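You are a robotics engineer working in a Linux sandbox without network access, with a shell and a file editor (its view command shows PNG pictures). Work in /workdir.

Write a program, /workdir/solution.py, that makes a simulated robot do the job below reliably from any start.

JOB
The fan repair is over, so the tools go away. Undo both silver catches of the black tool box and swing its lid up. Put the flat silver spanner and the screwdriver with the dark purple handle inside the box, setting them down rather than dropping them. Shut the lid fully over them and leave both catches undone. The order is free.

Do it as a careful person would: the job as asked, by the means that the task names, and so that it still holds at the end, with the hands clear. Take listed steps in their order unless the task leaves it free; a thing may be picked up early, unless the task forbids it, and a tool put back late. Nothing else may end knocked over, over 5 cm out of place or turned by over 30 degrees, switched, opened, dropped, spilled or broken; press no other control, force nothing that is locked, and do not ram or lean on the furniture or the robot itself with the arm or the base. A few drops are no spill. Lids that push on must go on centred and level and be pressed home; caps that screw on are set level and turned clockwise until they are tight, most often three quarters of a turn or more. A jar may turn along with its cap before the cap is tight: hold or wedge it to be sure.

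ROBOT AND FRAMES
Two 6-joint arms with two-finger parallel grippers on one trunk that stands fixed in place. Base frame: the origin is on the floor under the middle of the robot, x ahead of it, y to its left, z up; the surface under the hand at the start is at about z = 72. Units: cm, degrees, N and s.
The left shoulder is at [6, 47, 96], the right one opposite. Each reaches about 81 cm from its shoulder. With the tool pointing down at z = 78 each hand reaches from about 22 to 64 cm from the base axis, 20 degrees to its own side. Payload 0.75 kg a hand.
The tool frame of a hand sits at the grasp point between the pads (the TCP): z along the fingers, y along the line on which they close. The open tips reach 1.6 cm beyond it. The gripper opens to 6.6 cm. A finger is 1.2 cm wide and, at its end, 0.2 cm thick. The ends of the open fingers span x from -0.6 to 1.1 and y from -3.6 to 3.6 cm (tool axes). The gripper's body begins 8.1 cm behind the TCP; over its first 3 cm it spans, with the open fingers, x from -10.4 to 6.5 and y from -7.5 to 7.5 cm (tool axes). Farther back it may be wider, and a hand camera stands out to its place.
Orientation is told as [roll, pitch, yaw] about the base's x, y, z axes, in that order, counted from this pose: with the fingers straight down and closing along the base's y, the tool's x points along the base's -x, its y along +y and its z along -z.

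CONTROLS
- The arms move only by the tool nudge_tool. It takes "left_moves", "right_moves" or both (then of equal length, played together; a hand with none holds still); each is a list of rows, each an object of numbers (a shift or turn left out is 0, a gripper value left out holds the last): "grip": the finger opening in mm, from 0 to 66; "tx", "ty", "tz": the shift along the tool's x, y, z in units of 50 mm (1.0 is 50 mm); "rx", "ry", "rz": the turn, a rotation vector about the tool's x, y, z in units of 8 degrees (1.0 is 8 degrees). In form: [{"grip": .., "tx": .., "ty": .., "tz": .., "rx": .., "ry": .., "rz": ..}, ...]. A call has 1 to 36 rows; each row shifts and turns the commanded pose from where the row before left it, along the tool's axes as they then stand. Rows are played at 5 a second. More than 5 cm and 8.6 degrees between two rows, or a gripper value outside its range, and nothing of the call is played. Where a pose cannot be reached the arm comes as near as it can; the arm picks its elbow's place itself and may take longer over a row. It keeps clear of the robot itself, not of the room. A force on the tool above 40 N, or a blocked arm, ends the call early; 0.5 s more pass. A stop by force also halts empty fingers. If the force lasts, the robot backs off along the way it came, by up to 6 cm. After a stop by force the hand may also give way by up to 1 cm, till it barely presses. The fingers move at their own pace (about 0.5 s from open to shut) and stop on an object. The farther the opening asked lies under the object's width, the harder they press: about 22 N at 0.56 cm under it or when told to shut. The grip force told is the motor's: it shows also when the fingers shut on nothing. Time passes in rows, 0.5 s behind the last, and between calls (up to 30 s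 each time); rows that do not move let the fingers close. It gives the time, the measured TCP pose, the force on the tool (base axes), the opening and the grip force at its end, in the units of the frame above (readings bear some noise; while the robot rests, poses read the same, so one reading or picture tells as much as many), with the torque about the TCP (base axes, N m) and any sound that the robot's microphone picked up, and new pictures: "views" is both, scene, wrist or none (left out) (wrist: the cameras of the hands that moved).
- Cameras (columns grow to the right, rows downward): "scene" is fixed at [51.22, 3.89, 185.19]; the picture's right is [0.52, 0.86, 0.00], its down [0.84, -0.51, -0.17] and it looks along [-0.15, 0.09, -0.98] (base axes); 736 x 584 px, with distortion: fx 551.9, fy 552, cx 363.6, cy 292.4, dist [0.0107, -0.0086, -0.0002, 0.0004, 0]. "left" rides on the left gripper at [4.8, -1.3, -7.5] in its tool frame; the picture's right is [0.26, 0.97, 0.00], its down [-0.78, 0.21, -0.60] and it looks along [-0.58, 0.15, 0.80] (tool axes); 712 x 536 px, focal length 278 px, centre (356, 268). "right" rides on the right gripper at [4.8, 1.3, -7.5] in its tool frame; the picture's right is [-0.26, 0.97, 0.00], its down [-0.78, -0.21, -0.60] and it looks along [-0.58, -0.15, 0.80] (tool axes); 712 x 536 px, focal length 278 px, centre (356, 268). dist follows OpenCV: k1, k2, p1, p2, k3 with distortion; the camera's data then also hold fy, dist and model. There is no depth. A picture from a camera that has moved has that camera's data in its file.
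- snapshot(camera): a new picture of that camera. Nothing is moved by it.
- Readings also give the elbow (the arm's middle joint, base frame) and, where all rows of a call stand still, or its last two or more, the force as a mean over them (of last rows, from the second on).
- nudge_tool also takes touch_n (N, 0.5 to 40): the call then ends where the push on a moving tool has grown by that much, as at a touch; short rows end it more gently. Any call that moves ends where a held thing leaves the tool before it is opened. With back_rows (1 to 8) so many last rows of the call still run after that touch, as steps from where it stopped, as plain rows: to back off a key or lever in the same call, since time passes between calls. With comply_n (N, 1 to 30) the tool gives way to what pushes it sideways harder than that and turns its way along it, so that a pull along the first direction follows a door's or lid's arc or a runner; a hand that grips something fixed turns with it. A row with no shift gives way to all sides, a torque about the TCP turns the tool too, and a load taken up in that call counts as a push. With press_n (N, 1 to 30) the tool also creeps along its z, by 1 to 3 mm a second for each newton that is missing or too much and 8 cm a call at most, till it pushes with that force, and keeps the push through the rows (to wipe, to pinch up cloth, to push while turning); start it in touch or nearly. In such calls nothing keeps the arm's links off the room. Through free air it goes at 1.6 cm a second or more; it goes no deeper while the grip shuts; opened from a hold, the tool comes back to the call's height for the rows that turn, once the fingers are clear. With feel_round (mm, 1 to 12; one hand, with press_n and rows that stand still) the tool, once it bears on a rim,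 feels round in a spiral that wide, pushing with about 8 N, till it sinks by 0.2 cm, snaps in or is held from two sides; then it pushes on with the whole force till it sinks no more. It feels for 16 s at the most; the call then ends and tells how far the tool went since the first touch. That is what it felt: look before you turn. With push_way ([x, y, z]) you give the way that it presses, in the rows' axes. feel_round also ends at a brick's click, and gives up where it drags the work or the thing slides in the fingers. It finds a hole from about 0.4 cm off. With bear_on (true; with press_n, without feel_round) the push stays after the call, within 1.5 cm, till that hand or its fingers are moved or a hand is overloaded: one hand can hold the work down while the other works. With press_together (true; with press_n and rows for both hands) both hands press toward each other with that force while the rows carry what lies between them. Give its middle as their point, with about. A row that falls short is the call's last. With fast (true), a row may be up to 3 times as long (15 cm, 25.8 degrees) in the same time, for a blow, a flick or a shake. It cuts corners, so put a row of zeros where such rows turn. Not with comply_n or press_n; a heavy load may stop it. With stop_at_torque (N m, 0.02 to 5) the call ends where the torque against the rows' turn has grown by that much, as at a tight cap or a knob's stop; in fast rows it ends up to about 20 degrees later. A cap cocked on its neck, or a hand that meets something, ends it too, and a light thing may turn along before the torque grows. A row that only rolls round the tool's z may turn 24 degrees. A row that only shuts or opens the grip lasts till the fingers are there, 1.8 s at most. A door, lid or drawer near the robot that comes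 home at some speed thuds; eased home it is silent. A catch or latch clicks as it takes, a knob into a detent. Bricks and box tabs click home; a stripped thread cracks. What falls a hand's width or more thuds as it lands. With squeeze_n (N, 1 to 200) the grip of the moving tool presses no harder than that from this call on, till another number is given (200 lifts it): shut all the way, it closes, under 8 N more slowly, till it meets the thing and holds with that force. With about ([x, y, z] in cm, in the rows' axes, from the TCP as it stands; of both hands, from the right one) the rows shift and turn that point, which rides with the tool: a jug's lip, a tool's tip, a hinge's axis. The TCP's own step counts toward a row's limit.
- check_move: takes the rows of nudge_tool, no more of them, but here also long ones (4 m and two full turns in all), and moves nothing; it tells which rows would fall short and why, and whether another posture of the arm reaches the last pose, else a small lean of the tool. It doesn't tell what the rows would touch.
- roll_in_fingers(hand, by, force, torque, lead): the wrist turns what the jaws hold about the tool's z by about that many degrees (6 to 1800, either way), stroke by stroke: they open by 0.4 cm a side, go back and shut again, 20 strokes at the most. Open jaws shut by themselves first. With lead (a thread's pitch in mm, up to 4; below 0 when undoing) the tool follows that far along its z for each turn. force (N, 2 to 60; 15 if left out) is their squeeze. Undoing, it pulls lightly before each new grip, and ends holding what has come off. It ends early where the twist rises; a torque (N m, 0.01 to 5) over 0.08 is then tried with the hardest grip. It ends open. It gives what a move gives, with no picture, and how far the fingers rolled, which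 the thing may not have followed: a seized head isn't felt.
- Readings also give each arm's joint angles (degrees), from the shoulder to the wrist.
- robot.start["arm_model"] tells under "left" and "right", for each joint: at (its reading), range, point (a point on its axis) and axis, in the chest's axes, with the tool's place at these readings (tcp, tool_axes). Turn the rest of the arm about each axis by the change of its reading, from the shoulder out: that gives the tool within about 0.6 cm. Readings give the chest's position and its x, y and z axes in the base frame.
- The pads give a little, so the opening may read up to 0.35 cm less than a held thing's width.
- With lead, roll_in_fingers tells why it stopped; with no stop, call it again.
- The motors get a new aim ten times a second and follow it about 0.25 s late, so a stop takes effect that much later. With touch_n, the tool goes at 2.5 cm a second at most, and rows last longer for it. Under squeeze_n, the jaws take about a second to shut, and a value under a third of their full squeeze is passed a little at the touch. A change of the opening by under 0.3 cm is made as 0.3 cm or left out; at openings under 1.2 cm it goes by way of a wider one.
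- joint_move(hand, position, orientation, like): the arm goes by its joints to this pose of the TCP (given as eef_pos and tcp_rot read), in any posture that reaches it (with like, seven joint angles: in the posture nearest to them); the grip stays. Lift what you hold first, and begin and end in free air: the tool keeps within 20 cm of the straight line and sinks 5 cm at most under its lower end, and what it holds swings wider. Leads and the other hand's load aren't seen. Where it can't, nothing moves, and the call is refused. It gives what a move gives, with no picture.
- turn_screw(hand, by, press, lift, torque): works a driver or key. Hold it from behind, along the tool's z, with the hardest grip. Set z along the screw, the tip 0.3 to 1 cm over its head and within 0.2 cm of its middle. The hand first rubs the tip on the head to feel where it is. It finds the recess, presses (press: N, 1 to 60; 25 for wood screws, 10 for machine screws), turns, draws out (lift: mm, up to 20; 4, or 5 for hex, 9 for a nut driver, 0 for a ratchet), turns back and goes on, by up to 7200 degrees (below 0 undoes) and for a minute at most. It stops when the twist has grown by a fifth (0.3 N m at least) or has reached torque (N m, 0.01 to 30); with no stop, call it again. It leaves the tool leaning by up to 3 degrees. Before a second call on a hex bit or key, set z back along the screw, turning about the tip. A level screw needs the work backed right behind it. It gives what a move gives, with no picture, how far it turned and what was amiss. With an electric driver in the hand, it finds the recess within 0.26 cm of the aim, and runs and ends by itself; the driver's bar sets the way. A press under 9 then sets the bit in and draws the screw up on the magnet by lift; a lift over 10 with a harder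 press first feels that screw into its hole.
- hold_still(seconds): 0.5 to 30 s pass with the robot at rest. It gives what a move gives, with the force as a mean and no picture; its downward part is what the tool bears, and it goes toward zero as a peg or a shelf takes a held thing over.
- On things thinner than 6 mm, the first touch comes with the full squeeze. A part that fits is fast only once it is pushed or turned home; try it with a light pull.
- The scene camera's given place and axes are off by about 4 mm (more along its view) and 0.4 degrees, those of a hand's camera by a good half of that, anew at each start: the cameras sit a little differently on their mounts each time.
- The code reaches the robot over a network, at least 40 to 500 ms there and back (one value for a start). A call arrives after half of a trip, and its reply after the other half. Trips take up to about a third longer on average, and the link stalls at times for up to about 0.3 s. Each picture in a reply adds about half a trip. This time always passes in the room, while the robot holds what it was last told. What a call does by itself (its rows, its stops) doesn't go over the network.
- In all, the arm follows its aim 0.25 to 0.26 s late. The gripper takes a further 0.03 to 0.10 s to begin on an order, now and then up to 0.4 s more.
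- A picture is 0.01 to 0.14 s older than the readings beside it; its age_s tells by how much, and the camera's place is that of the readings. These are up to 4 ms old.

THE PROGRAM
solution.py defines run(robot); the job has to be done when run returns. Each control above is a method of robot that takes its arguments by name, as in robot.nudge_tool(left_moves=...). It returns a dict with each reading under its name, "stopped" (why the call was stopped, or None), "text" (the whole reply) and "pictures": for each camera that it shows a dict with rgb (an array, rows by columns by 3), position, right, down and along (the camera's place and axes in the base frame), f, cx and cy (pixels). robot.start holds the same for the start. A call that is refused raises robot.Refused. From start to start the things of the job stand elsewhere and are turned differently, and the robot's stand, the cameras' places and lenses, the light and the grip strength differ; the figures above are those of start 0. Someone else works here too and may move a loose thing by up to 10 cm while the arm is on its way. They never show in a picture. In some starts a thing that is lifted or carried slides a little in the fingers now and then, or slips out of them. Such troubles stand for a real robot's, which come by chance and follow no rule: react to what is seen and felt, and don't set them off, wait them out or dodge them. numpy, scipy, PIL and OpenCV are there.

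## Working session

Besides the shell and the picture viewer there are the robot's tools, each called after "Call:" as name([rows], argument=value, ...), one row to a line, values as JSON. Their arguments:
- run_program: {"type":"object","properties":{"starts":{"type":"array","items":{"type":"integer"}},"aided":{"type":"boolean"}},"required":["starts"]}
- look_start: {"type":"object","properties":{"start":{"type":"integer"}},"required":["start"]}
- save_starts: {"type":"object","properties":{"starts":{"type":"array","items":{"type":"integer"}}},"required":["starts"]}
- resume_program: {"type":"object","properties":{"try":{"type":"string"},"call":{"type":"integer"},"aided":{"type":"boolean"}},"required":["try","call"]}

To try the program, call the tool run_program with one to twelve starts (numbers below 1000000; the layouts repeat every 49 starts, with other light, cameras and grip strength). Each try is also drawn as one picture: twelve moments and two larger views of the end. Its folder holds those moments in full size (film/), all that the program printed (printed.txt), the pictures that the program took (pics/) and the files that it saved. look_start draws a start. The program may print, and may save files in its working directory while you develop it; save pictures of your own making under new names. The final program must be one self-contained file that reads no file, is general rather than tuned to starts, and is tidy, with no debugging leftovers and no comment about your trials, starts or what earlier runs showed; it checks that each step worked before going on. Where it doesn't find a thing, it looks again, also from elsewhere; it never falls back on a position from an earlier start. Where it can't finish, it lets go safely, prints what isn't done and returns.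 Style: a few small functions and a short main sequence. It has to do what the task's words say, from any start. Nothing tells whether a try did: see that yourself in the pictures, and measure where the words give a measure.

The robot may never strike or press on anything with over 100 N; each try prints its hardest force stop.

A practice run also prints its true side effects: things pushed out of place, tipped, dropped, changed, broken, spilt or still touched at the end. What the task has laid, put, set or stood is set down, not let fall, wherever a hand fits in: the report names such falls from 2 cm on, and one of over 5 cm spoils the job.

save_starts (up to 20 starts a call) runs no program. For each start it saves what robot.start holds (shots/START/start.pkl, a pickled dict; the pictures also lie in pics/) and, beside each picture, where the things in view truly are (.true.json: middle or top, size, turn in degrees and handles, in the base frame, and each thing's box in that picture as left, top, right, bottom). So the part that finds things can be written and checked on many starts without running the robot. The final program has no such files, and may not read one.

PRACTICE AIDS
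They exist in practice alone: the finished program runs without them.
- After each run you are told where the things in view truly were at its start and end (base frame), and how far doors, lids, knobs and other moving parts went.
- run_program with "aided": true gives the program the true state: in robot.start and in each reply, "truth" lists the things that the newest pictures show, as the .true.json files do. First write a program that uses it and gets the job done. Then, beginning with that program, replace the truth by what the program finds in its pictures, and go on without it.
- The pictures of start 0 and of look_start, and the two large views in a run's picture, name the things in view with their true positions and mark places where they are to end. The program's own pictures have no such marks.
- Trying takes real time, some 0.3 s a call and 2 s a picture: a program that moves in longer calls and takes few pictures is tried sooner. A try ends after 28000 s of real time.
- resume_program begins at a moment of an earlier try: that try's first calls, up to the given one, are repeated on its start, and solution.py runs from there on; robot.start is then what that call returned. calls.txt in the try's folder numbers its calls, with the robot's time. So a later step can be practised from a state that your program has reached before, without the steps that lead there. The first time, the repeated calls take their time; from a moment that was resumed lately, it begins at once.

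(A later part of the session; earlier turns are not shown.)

```bash
cd /workdir && cat src/p2.py src/p3.py
```

```text
# ---------------------------------------------------------------- pictures

class View:
    """A picture; a hand's picture keeps the arm and its joint readings."""

    def __init__(self, picture, arm=None):
        self.arm, self.reading = arm, arm and arm.reading
        self.rgb = picture["rgb"]
        self.lens = np.array([[picture["f"], 0, picture["cx"] - 0.5],
                              [0, picture.get("fy", picture["f"]), picture["cy"] - 0.5], [0, 0, 1]])
        if "dist" in picture:
            self.rgb = cv2.undistort(self.rgb, self.lens, np.array(picture["dist"]))
        self.told = shift(*picture["position"])
        self.told[:3, :3] = np.column_stack([picture["right"], picture["down"], picture["along"]])
        self.pose = arm.camera_pose(arm.reading, arm.errors) if arm else self.told
        self.logs = np.log(cv2.GaussianBlur(self.rgb.astype(np.float32), (0, 0), 0.7) + 4)
        self.warmth, self.light = self.logs[..., 0] - self.logs[..., 2], self.logs.mean(-1)

    def pixels(self, points):
        seen = place(inverse(self.pose), points) @ self.lens.T
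        return seen[..., :2] / np.maximum(seen[..., 2:], 1e-3)

    def rays(self, pixels):
        return unit(np.c_[pixels, np.ones(len(pixels))] @ inverse(self.lens).T)

    def unhidden(self, pixels):
        """Which pixels the open fingers leave free."""
        return (pixels[..., 1] < 175) | (abs(pixels[..., 0] - 356) < 70) | (self.arm is None)

    def sample(self, image, pixels):
        """Values at these pixels; NaN outside the picture and on the fingers."""
        values = map_coordinates(image, [pixels[..., 1], pixels[..., 0]], order=1, cval=np.nan)
        return np.where(self.unhidden(pixels), values, np.nan)


def fit(misses, values, sigmas, tolerance, means):
    """Two robust Gauss-Newton steps; misses beyond the tolerance count less and less."""
    for _ in range(2):
        now = misses(values)
        weights = 1 / np.hypot(tolerance, now) / np.sqrt(2)
        slopes = np.array([misses(values + 1e-3 * step) - now for step in np.diag(sigmas)]) * weights / 1e-3
        pull = slopes @ (weights * now) + (values - means) / sigmas
        values = values - sigmas * np.linalg.solve(slopes @ slopes.T + np.eye(len(values)), pull)
    return values


def turned(poses, vectors):
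    return (poses[..., :3, :3] @ vectors[..., None])[..., 0]


def joined(parts):
    return [np.concatenate(column) for column in zip(*parts)]


# ---------------------------------------------------------------- finding the box

HINGE = shift(-10.7, 0, 84.4)       # in the box's frame: x out of its front, z the height
BODY_PROFILE = [(0.8, 72), (0.35, 84.3)]       # (inset from 40 x 21 cm, height)
LID_PROFILE = [(0, 84.4), (0.4, 88.5), (0.56, 89.1), (1.0, 89.54), (1.6, 89.7)]
SHUT, OPEN = 0, 105
CATCH_PIVOT, CATCH_SPACING = shift(10.7, 0, 82.3), 11.2


def flat_pose(values):
    return shift(values[0], values[1]) @ rot(Z, values[2])


def lid_swing(angle):
    """The motion of the lid in the box's frame."""
    return HINGE @ rot(Y, -np.asarray(angle)) @ inverse(HINGE)


def outline(eye, lid, count):
    """Points on the box's silhouette from an eye (box frame), their edges' directions and outward normals."""
    parts = []
    for swing, profile in [(0, BODY_PROFILE), (lid, LID_PROFILE)] if lid else [(0, BODY_PROFILE[:1] + LID_PROFILE)]:
        rings = place(lid_swing(swing), [[(i * (10.5 - inset), j * (20 - inset), z)
                                          for i, j in ((1, 1), (-1, 1), (-1, -1), (1, -1))] for inset, z in profile])
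        starts, edges = rings.reshape(-1, 3), (np.roll(rings, 1, axis=1) - rings).reshape(-1, 3)
        normals = unit(np.cross(starts - eye, edges))
        normals *= np.sign(normals @ (eye - starts.mean(0)))[:, None]
        outer = (normals @ (starts - eye).T).max(1) < 1e-6
        parts.append(joined([((starts + share * edges)[outer], edges[outer], normals[outer])
                             for share in np.linspace(0.14, 0.86, count)]))
    if lid:
        parts = [[column[((own[0] - eye) @ other[2].T).max(1) > 2] for column in own] for own, other in (parts, parts[::-1])]
    return joined(parts)


def find_edges(view, box, lid, reach):
    """Look across the outline for the step from box to background: points, directions and the rays that saw them."""
    points, edges, normals = outline(place(inverse(box), view.pose[None, :3, 3])[0], lid, 24)
    pixels = view.pixels(place(box, points))
    across = unit(view.pixels(place(box, points + 0.05 * normals)) - pixels)
    steps = np.arange(-reach - 1, reach + 1.1, 0.25)
    profile = view.sample(view.warmth + 0.3 * view.light, pixels[:, None] + steps[:, None] * across[:, None])
    rise = np.nan_to_num(profile[:, 8:] - profile[:, :-8])
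    seen = rise.max(1) > 0.14
    return points[seen], edges[seen], view.rays(pixels + steps[4:-4][rise.argmax(1), None] * across)[seen]


def edge_misses(cameras, points, edges, rays):
    """By how many pixels the rays pass the box's edges, for cameras in the box's frame."""
    return 278 * (unit(np.cross(turned(cameras, rays), edges)) * unit(points - cameras[..., :3, 3])).sum(1)


def find_box(view, lid, near, spread, turn):
    """The box as (x, y, heading) around a guess in a scene picture, and the share of its outline that shows."""
    x, y = grid(near[0] + np.arange(-spread, spread + 1), near[1] + np.arange(-spread, spread + 1))
    best = (-np.inf,)
    for heading in near[2] + np.arange(-turn, turn + 1, 3):
        eye = place(inverse(flat_pose((*near[:2], heading))), view.pose[None, :3, 3])[0]
        points, _, normals = outline(eye, lid, 6)
        outside, inside = (view.sample(view.warmth + 0.3 * view.light,
                                       view.pixels(place(flat_pose((x, y, heading)), points + out * normals)))
                           for out in (0.9, -0.9))
        steps = np.clip((outside - inside) / 0.35, -0.3, 1)
        scores = np.nansum(steps, 1) / len(points)
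        top = scores.argmax()
        best = max(best, (scores[top], x[top], y[top], heading, np.nanmean(steps[top])))
    box = np.array(best[1:4], float)
    for reach in (6, 4, 2, 2):
        found = find_edges(view, flat_pose(box), lid, reach)
        box = fit(lambda at: edge_misses(inverse(flat_pose(at)) @ view.pose, *found), box, np.ones(3), reach / 8, box)
    return box, best[4]


def catch_shine(views, box):
    """How much brighter than the wall beside them the places of the shut catches look."""
    shines = [0.0]
    for view, y in itertools.product(views, (-CATCH_SPACING, CATCH_SPACING)):
        spots = place(flat_pose(box), [(11.7, y, 84), (10.5, y / 2, 83), (10.5, y * 1.5, 83)])
        if unit(view.pose[:3, 3] - spots[0]) @ flat_pose(box)[:3, 0] > 0.35:
            light = view.sample(view.light, view.pixels(spots))
            shines.append(light[0] - light[1:].max())
    return np.nanmedian(shines)


# ---------------------------------------------------------------- calibration

ARM_SIGMAS = np.r_[1, 0.6, 0.6, 4, 1.5, 2, 0.04, 0.1, [0.25] * 3, [0.3] * 3]
SCENE_SIGMAS = np.r_[0.4, 0.4, 0.8, [0.4] * 3]


def features(view):
    """SIFT features as rays and descriptors."""
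    grey = (255 * (cv2.cvtColor(view.rgb, cv2.COLOR_RGB2GRAY) / 255) ** 0.6).astype(np.uint8)
    spots, looks = cv2.SIFT_create(2000, contrastThreshold=0.012).detectAndCompute(grey, None)
    pixels = np.array([spot.pt for spot in spots]) - 0.25
    keep = view.unhidden(pixels)
    return view.rays(pixels[keep]), np.sqrt(looks / looks.sum(1, keepdims=True))[keep]


def matches(views):
    """Pairs of rays to the same spot: first views, their rays, second views, their rays."""
    found, poses, pairs = [features(view) for view in views], np.array([view.pose for view in views]), []
    for i, j in zip(*np.triu_indices(len(views), 1)):
        gaps = np.sqrt(np.maximum(2 - 2 * found[i][1] @ found[j][1].T, 0))
        best, two = gaps.argmin(1), np.partition(gaps, 1, axis=1)
        sure = (two[:, 0] < 0.78 * two[:, 1]) & (gaps.argmin(0)[best] == np.arange(len(best)))
        pair = np.full(sure.sum(), i), found[i][0][sure], np.full(sure.sum(), j), found[j][0][best[sure]]
        near = abs(ray_misses(poses, *pair)) < 50
        pairs.append([column[near & (near.sum() >= 8)] for column in pair])
    return joined(pairs)


def ray_misses(poses, i, first, j, second):
    """By how many pixels matched rays pass each other."""
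    base, first, second = unit(poses[i, :3, 3] - poses[j, :3, 3]), turned(poses[i], first), turned(poses[j], second)
    across = np.cross(base, first), np.cross(base, second)
    return 278 * (across[0] * second).sum(1) / np.sqrt((across[0] ** 2 + across[1] ** 2).sum(1))


def calibrate(arms, views, scene, box):
    """Fit both arms' errors, the scene camera's and the box's place to all pictures.

    The views come arm by arm. Gives the scene camera's pose, the box and the median miss in pixels."""
    readings = [np.reshape([view.reading for view in views if view.arm is arm], (-1, 6)) for arm in arms]
    pairs, views = matches(views), views + [scene]

    def cameras(values):
        hands = [arm.camera_pose(*known) for arm, *known in zip(arms, readings, values[:28].reshape(2, 14))]
        return np.concatenate(hands + [[scene.told @ small_pose(values[28:34])]])

    def misses(values):
        poses = cameras(values)
        in_box = inverse(flat_pose(values[34:])) @ poses
        return np.r_[ray_misses(poses, *pairs), edge_misses(in_box[seen_by], *edges)]

    values = means = np.r_[np.zeros(34), box]
    for tolerance, reach in ((12, 0), (6, 0), (3, 0), (1.5, 0), (0.8, 0), (4, 16), (2, 8), (1, 4), (0.6, 2.5), (0.5, 2.5)):
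        for view, pose in zip(views, cameras(values)):
            view.pose = pose
        found = [find_edges(view, flat_pose(values[34:]), SHUT, reach) for view in (views if reach else [scene])]
        edges = joined(found)
        seen_by = np.repeat(np.arange(-len(found), 0), [len(part[0]) for part in found])
        values = fit(misses, values, np.r_[ARM_SIGMAS, ARM_SIGMAS, SCENE_SIGMAS, 2, 2, 2], tolerance, means)
    arms[0].errors, arms[1].errors = values[:28].reshape(2, 14)
    for view, pose in zip(views, cameras(values)):
        view.pose = pose
    return values[34:], np.median(abs(misses(values)))


# ---------------------------------------------------------------- paths at the box

DOWN = rot(Y, 180)
PAD = shift(0.25, 0, TIP)       # the middle between the fingertips' ends


def box_blocks(box, lid, catches=()):
    """The box's walls, its lid with the handle, and the undone catches, as obstacles."""
    blocks = [block(box @ rot(Z, turn), (out - 0.8, -half, TABLE), (out, half, 84.3))
              for turn, out, half in ((0, 10.5, 20), (90, 20, 10.5), (180, 10.5, 20), (270, 20, 10.5))]
    blocks += [block(box @ shift(y=side * CATCH_SPACING), (10.5, -1.9, 80), (15.6, 1.9, 82.5)) for side in catches]
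    if lid is not None:
        blocks += [block(box @ lid_swing(lid), (-10.2, -19.8, 84.4), (10.2, 19.8, 89.7)),
                   block(box @ lid_swing(lid), (-1.1, -8, 89.7), (1.1, 8, 91.7))]
    return blocks


def keyframes(*rows):
    """The columns of a table of key poses, with steps put in between."""
    return resampled(np.array(rows, float), np.full(len(rows) - 1, 2.0 - 1e-3)).T


def catch_paths(box, side):
    """Shut fingertips slide down the lid behind a catch's tab and lever it out and down."""
    out, up, late = np.array([(1.2, 8.5, 0), (0.3, 6.6, 0), (-0.1, 5.3, 0), (-0.1, 4.3, 0), (0.2, 3.2, 0), (1.5, 2.7, 0.3),
                              (2.7, 1.9, 0.6), (3.6, 0.5, 1), (3.9, -1.3, 1), (4.1, 1.5, 1), (4.1, 5, 1), (3.5, 9, 1)]).T
    tilt, more, last_lean, roll, twist = choices(np.arange(-30, 31, 10), [0, 4, 8], [-5, 0, 5, 12], [90, -90], [-30, 0, 30])
    lean = (4 + abs(tilt) / 5 + more) * (1 - late) + last_lean * late
    tips = box @ CATCH_PIVOT @ shift(out, side * CATCH_SPACING, up) @ rot(X, tilt) @ rot(Y, lean)
    cost = abs(tilt) / 30 + (8 - more) / 4 + (12 - last_lean) / 20 + abs(twist) / 60
    return tips @ rot(Z, roll + late * twist) @ DOWN @ inverse(PAD), cost.ravel()


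# Key poses of the lower fingertip at the lid's front edge:
# lid angle, distance out from the edge and up from it, depth under it, the hand's turn against the lid, finger gap.
LIFT_BY_LIP = [(0, 4, -0.7, 0, -15, 6.6), (0, -0.2, -0.7, 0, -15, 6.6), (1, -0.2, 0, 0, -22, 6.6),
               (5, -0.3, 0, 0, -30, 6.6), (6, -0.3, 0, 1.3, -26, 6.6)]
SWING_BY_RIM = [(10, -0.3, 0, 1.6, -5, 6.6), (15, -0.3, 0, 2.8, 2, 6.6), (25, -0.3, 0, 3, 16, 6.6),
                (36, -0.3, 0, 3, 33, 6.6), (47, -0.3, 0, 3, 50, 6), (58, -0.3, 0, 3, 68, 2.6),
                *[(angle, -0.3, 0, 3, 84, 0) for angle in range(63, 104, 10)],
                (103, -0.3, 0, 3, 84, 4), (103, -0.3, 0, -3.5, 84, 4)]
LOWER_BY_LIP = [(4, -0.3, 0, 1.2, -20, 6.6), (3, 0.4, 0, 0, -25, 6.6), (0, 0.4, -0.4, 0, -15, 6.6),
                (0, 1.3, -0.4, 0, -15, 6.6), (0, 2, 1, 0, -15, 6.6), (0, 5, 1, 0, -15, 6.6)]


def rim_paths(box, keys):
    """One finger carries the lid by its lip, then by its rim; near upright the jaws pinch its front wall."""
    angle, out, up, depth, turn, gap = keys
    yaw, last_yaw, spot, roll = choices(np.arange(-45, 46, 15), np.arange(-45, 46, 15), [-15, -7, 0, 7, 15], [0, 180])
    cost = abs(yaw) / 45 + abs(last_yaw) / 90 + abs(spot) / 10
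    yaw = yaw + (last_yaw - yaw) * np.minimum(angle / 63, 1)
    touch = box @ lid_swing(angle) @ shift(10.5 + out, spot * np.interp(angle, (25, 58), (0, 1)), 84.4 + up) @ rot(Y, turn)
    tips = touch @ shift(0.6 * abs(np.sin(np.radians(yaw))) - depth, 0, np.where(turn < 80, gap / 2, 0.2)) @ rot(Z, yaw)
    return tips @ rot(Y, -90) @ rot(Z, 90 + roll) @ inverse(PAD), cost.ravel()


def handle_paths(box, motions):
    """The jaws come down on the carry handle, take it through the motions (box frame) and draw back."""
    tilt, lean, spot, roll = choices(np.arange(-50, 51, 10), [0, 10, 20], [-4, 0, 4], [90, -90])
    cost = abs(tilt) / 100 + lean / 15 + abs(spot) / 20
    back = np.r_[4, np.zeros(len(motions)), 4]
    motions = np.concatenate([motions[:1], motions, motions[-1:]])
    grasp = box @ motions @ shift(0, spot, 91.2) @ rot(Y, lean) @ shift(z=0.6 * abs(np.sin(np.radians(tilt))) + lean / 50 - 1.1)
    return grasp @ rot(X, tilt) @ shift(z=back) @ rot(Z, roll) @ DOWN @ inverse(PAD), cost.ravel()


def fork_paths(box, goal):
    """The open jaws straddle the carry handle, twist against it and so slide the box to the goal."""
    share, twist, back = keyframes((0, 60, 5), (0, 60, 0), (0, 33, 0), (0.5, 33, 0), (1, 33, 0), (1, 60, 0), (1, 60, 5))
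    tilt, spot, roll = choices(np.arange(-40, 41, 10), [-2, 0, 2], [0, 180])
    way = 1 if goal[2] > box[2] else -1
    fork = flat_pose((box + share[:, None] * (goal - box)).T) @ shift(0, spot, 91.2) @ rot(Z, -way * twist) @ rot(Y, tilt)
    tips = fork @ shift(z=back + abs(tilt) / 200 - 1.1)
    return tips @ rot(Z, roll) @ DOWN @ inverse(PAD), (abs(tilt) / 40 + abs(spot) / 4).ravel()


def lookouts(arm, box, blocks, count=10, trials=4000):
    """A short tour of varied joint poses whose camera sees the box past the fingers."""
    rng = np.random.default_rng(1)
    x, y, around, slant, away, roll = rng.uniform((-6, -14, 0, 0, 24, 0), (6, 14, 360, 1, 42, 360), (trials, 6)).T
    cameras = box @ shift(x, y, 89) @ rot(Z, around) @ rot(Y, 180 - 60 * slant ** 0.5) @ shift(z=-away)
    mount = inverse(arm.tool) @ arm.camera_pose(arm.reading, arm.errors)
    q = joints_for(arm.side, cameras @ rot(Z, roll) @ rot(X, -22) @ inverse(mount))
    q = q[(clearance(arm.side, q, hand_shape(6.6), blocks) > 6) & (q[:, 2] > 42)][:4 * count]
    if len(q) < count:
        return []
    gaps = np.linalg.norm((q[:, None] - q) / [0.6, 0.8, 1, 1.2, 1, 2.5], axis=2)
    chosen = [np.linalg.norm(q - arm.joints, axis=1).argmin()]
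    while len(chosen) < count:
        chosen.append(gaps[chosen].min(0).argmax())
    tour = [chosen.pop(0)]
    while chosen:
        tour.append(chosen.pop(np.linalg.norm(q[chosen] - q[tour[-1]], axis=1).argmin()))
    return q[tour]
```

```bash
cd /workdir && cat src/p4.py src/p5.py dev/util.py dev/e14.py
```

```text
# ---------------------------------------------------------------- finding the tools

CELL = 0.25


def silver(red, green, blue):
    return (red + green + blue) / 3 - 2 * np.maximum(red - blue - 0.15, 0)


def scarlet(red, green, blue):
    return red - np.maximum(green, blue)


def purple(red, green, blue):
    return 6 * np.minimum((red + blue) / 2 - green, 0.3 - (red - green) / 2)


class Tool:
    """A tool along its own x. Stripes (colour, from, to, width) tell its look, balls (x, radius) its shape."""

    def __init__(self, name, height, width, balance, stripes, balls):
        self.name, self.height, self.width, self.balance, self.stripes = name, height, width, balance, stripes
        self.shape = np.array([(x, 0, 0, radius) for x, radius in balls])
        self.spot = None        # where it was last seen: x, y, heading


def tools_to_put_away():
    return [Tool("screwdriver", 1.4, 2.6, -4.5, [(purple, -9, -3.5, 2.6), (scarlet, -0.7, 2, 1.3)],
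                 [(-8.3, 1.4), (-6, 1.4), (-4, 1.4), (-2, 1.1), (1, 0.7), (4, 0.4), (7, 0.4), (9.3, 0.4)]),
            Tool("spanner", 0.4, 1.5, 0.0, [(silver, x, x + 4.5, 1.5) for x in (-6.9, -2.4, 2.1)],
                 [(-7.5, 1.2), (-5, 0.8), (-2.5, 0.8), (0, 0.8), (2.5, 0.8), (5, 0.9), (7.2, 1.5)])]


def top_view(view, frame, reach):
    """Log colours of a square of the frame's xy plane, rows along its y."""
    x, y = np.meshgrid(*[np.arange(-reach, reach + CELL / 2, CELL)] * 2)
    pixels = view.pixels(place(frame, np.stack([x, y, 0 * x], -1)))
    return np.array([view.sample(view.logs[..., channel], pixels) for channel in range(3)])


def find_tool(view, tool, near=(45, 10), reach=55):
    """The likeliest (x, y, heading) of a lying tool, and how well its stripes stand out from both their sides."""
    logs = top_view(view, shift(*near[:2], TABLE + tool.height), reach)
    maps = {colour: colour(*logs) for colour, *_ in tool.stripes}
    maps = {colour: np.fmax(values, np.nanmedian(values)) for colour, values in maps.items()}
    middle, best = reach / CELL, (0.0, None)
    for heading in range(0, 360, 3):
        turn = cv2.getRotationMatrix2D((middle, middle), heading, 1)
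        turned_maps = {colour: cv2.warpAffine(values, turn, values.shape, borderMode=cv2.BORDER_REPLICATE)
                       for colour, values in maps.items()}
        score = 1.0
        for colour, start, end, width in tool.stripes:
            mean = cv2.blur(turned_maps[colour], (round((end - start) / CELL) | 1, round(0.85 * width / CELL) | 1))
            sides = np.maximum(*(np.roll(mean, round(side * (width / 2 + 1.7) / CELL), 0) for side in (-1, 1)))
            score = score * np.roll(np.maximum(mean - sides, 0), -round((start + end) / 2 / CELL), 1)
        _, top, _, cell = cv2.minMaxLoc(score)
        x, y, _ = place(flat_pose((*near[:2], heading)), [(*CELL * (np.array(cell) - middle), 0)])[0]
        if top > best[0] and 17 < x < 67 and -40 < y < 62:
            best = top, np.array([x, y, heading])
    return best[1], best[0] ** (1 / len(tool.stripes))


# ---------------------------------------------------------------- the job

PARKED = np.array([-15, -20, 91, 0, 109, -15.0])


class Bench:
    """The robot and what it knows of the box."""

    def __init__(self, robot):
        self.robot, self.arms = robot, [Arm(robot, "left"), Arm(robot, "right")]
        self.scene_pose = None
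        self.box, self.home, self.lid, self.undone = None, None, SHUT, []

    def blocks(self, clutter=3.5, with_lid=True, box=None):
        blocks = ROBOT + WALLS + table_top(clutter)
        if self.box is None:
            return blocks + table_top(22)
        return blocks + box_blocks(flat_pose(self.box if box is None else box), self.lid if with_lid else None, self.undone)

    def plan(self, paths, gap, box=None, lid=True):
        """The best of these paths (tool poses, costs) at the box; the fingertips are free to touch."""
        return best_path(self.arms, paths[0], hand_shape(gap, 2), self.blocks(with_lid=lid, box=box), 0.3, paths[1])

    def park(self):
        for arm in self.arms:
            if abs(arm.joints - PARKED).max() > 10:
                travel(arm, PARKED, self.blocks())

    def scene(self):
        view = View(self.robot.snapshot(camera="scene")["pictures"]["scene"])
        view.pose = view.told if self.scene_pose is None else self.scene_pose
        return view

    def look(self):
        """With the arms out of the way, find the box anew and see whether its lid is open. Gives the picture."""
        self.park()
        for _ in range(3):
            view = self.scene()
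            fits = {lid: find_box(view, lid, self.box, 12, 36) for lid in (SHUT, OPEN)}
            lid = max(fits, key=lambda state: fits[state][1])
            if fits[lid][1] > 0.35:
                self.box, self.lid = fits[lid][0], lid
                return view
        raise Unfinished("the tool box is lost from sight")

    def box_stayed(self, within):
        return corner_shift(find_box(self.scene(), self.lid, self.box, 12, 30)[0], self.box) < within

    def approach(self, planner, grip):
        """Bring an arm to the start of the planner's path; plan anew if the box has been moved meanwhile."""
        trusted = False
        for _ in range(4):
            _, arm, _, path = planner()
            if arm is None:
                raise Unfinished("the tool box is out of reach")
            travel(arm, path[0], self.blocks(), grip)
            if trusted or self.box_stayed(1.2):
                arm.settle(path[0], 0.3)
                return arm, path
            before = self.box
            self.look()
            trusted = corner_shift(before, self.box) < 0.5
        raise Unfinished("the tool box does not stay in its place")


def corner_shift(first, second):
    corners = [(10, 20, 0), (-10, -20, 0), (10, -20, 0)]
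    return np.linalg.norm(place(flat_pose(first), corners) - place(flat_pose(second), corners), axis=1).max()


def survey(bench):
    """Find the box, tell its front from its back, and calibrate arms and cameras on it."""
    for _ in range(3):
        bench.park()
        bench.box, share = find_box(bench.scene(), SHUT, (50, -5, 180), 30, 90)
        if share < 0.3:
            continue
        views = []
        for arm in bench.arms:
            for q in lookouts(arm, flat_pose(bench.box), bench.blocks(12)):
                travel(arm, q, bench.blocks(12), 6.6, views="wrist")
                views.append(View(arm.reply["pictures"][arm.hand], arm))
            travel(arm, PARKED, bench.blocks(12))
        if not bench.box_stayed(0.5):
            continue
        scene = bench.scene()
        box, miss = calibrate(bench.arms, views, scene, bench.box)
        if miss < 1.5:
            box[2] -= 180 * (catch_shine(views, box) < 0.25)
            bench.box, bench.home, bench.scene_pose = box, box, scene.pose
            return
    raise Unfinished("the tool box was not found")


def slide_box(bench, goal):
    arm, path = bench.approach(lambda: bench.plan(fork_paths(bench.box, goal), 6.6), 6.6)
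    arm.follow(path[1:], pace=0.8, free=False)
    bench.look()


def catch_plan(bench, side, box):
    return bench.plan(catch_paths(flat_pose(box), side), 0, box)


def reachable_place(bench, side):
    """A place for the box, not far from its own, where this catch is well within reach."""
    moves = np.transpose(grid([0, -2, -4, -6], [0], np.arange(-30, 31, 5)))
    for move in sorted(moves, key=lambda step: abs(step) @ (4, 0, 1)):
        if catch_plan(bench, side, bench.home + move)[1]:
            return bench.home + move + (-0.7, 0, 4 * np.sign(move[2]))
    raise Unfinished("a catch is out of reach")


def undo_catch(bench, side):
    for _ in range(6):
        if not catch_plan(bench, side, bench.box)[1]:
            slide_box(bench, reachable_place(bench, side))
            continue
        arm, path = bench.approach(lambda: catch_plan(bench, side, bench.box), 0)
        arm.follow(path[:2], pace=1)
        arm.settle(path[1])
        arm.heard = ""
        if not arm.follow(path[2:], pace=0.6, free=False):
            arm.follow(path[-3:], pace=1, free=False)
        bench.undone += [side] * ("click" in arm.heard)
        bench.look()
        if side in bench.undone:
            return
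    raise Unfinished("a catch did not come undone")


def return_box(bench):
    for _ in range(3):
        if np.linalg.norm((bench.box - bench.home) / (2.5, 2.5, 10)) > 1:
            slide_box(bench, bench.home)


def swing_by_handle(bench, planner):
    arm, path = bench.approach(planner, 5.5)
    arm.follow(path[1:2], pace=1)
    arm.settle(path[1], 0.2)
    arm.follow(path[1:2], 0, free=False)
    held = 1.4 < arm.gap < 3.2 and arm.follow(path[2:-1], pace=1, free=False)
    arm.follow([arm.joints], 5.5, free=False)
    arm.follow([path[-1 if held else 0]], pace=1)


def swing_by_rim(bench, table):
    keys = keyframes(*table)
    arm, path = bench.approach(lambda: bench.plan(rim_paths(flat_pose(bench.box), keys), 6.6, lid=False), keys[5, 0])
    arm.follow(path[1:], keys[5, 1:], pace=0.8, free=False)


def swing_lid(bench, goal):
    """Open or shut the lid: by the carry handle if an arm can follow it all the way, else by the rim."""
    motions = lid_swing(np.linspace(0, 103, 21))[::1 if goal == OPEN else -1]

    def handle_plan():
        return bench.plan(handle_paths(flat_pose(bench.box), motions), 5.5, lid=False)

    for _ in range(3):
        if handle_plan()[1]:
            swing_by_handle(bench, handle_plan)
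        else:
            swing_by_rim(bench, LIFT_BY_LIP + SWING_BY_RIM if goal == OPEN else SWING_BY_RIM[::-1] + LOWER_BY_LIP)
        bench.lid = goal
        bench.look()
        if bench.lid == goal:
            return
    raise Unfinished("the lid did not follow")



import pickle
np.set_printoptions(precision=2, suppress=True, linewidth=190)
def truth(r): return {x['name']:x for x in r['truth']}
def true_box(th):
    l,r,p=[np.array(th[k]['pivot']) for k in ('left tool box catch','right tool box catch','tool box lid')]
    c=((l+r)/2+p)/2; a=(l-r)[:2]; n=((l+r)/2-p)[:2]
    return np.array([c[0],c[1],np.degrees(np.angle(complex(*n)+complex(*a)*1j))])
def save_state(b,name):
    pickle.dump(({k:v for k,v in vars(b).items() if k not in('robot','arms')},[{k:({kk:vv for kk,vv in v.items() if kk not in('pictures','truth')} if k=='reply' else v) for k,v in vars(a).items() if k!='robot'} for a in b.arms]),open(name+'.pkl','wb'))
    print('saved',name,'t',max(a.reply['t'] for a in b.arms))
def load_state(robot,name):
    b=Bench(robot); d,A=pickle.load(open(name,'rb')); vars(b).update(d)
    for a,x in zip(b.arms,A): vars(a).update(x)
    return b
def state(r):
    if 'truth' not in r: return ''
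    th=truth(r); return ' '.join([f"{k[:5] if 'catch' in k else 'lid'} {v['now']}" for k,v in th.items() if 'now' in v]+[f"{k[-5:]} {v['centre']} {v['yaw']} t{v['tilt']}" for k,v in th.items() if k in('tool box','spanner','cross-head screwdriver')])
def show(b,arm,tag,goal=None):
    B=inverse(flat_pose(b.box)); r=arm.reply
    tip=(B@arm.tool@PAD)[:3,3]; e='' if goal is None else tip-(B@link_poses(arm.side,goal)[2]@PAD)[:3,3]
    print(tag,arm.hand[0],'t',r['t'],'tip',tip,'err',e,'F',B[:3,:3]@r[arm.hand+'_force'],'gap',arm.gap,state(r),arm.heard,r['stopped'] or '')
def short(r):
    if 'truth' not in r: return ''
    th=truth(r); o=[f"{k[:1] if 'catch' in k else 'lid'} {v['now']}" for k,v in th.items() if 'now' in v and 'tool box' in k]
    return ' '.join(o+[f"{k[-3:]} {v['centre']} {v['yaw']} t{v['tilt']}" for k,v in th.items() if k in('tool box',)])
def trace():
    import sys
    play=Arm.play; look=Bench.look; plan=Bench.plan
    def p(self,points,free,**o):
        h=len(self.heard); ok=play(self,points,free,**o); r=self.reply
        if not free or not ok or len(self.heard)>h:
            e=(self.tool@PAD)[:3,3]-(link_poses(self.side,points[-1,:6])[2]@PAD)[:3,3]
            print(' ',sys._getframe(2).f_code.co_name,self.hand[0],r['t'],'n',len(points)-1,'err',e,'gap',self.gap,short(r),self.heard[h:],'' if ok else 'NOT OK %s'%r['stopped'])
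        return ok
    def l(self):
        v=look(self); print('look',self.box,self.lid,[round(float(find_box(v,s,self.box,3,6)[1]),2) for s in(SHUT,OPEN)]); return v
    Arm.play=p; Bench.look=l
def run(robot):
    trace(); b=Bench(robot); survey(b); print('survey',b.box,true_box(truth(robot.start))); save_state(b,'s1')
    for side in sorted((-1,1),key=lambda side:catch_plan(b,side,b.box)[0]): undo_catch(b,side)
    return_box(b); save_state(b,'s2')
    swing_lid(b,OPEN); save_state(b,'s3')
    r=robot.snapshot(camera='scene'); B=inverse(flat_pose(true_box(truth(r))))
    for k,v in truth(r).items():
        p=place(B,[v['centre']])[0] if 'centre' in v else [99,99]
        if abs(p[0])<10 and abs(p[1])<20 and 'box' not in k: print('INSIDE',k,p,v['yaw']-truth(r)['tool box']['yaw'],v['size'])
    swing_lid(b,SHUT)
```

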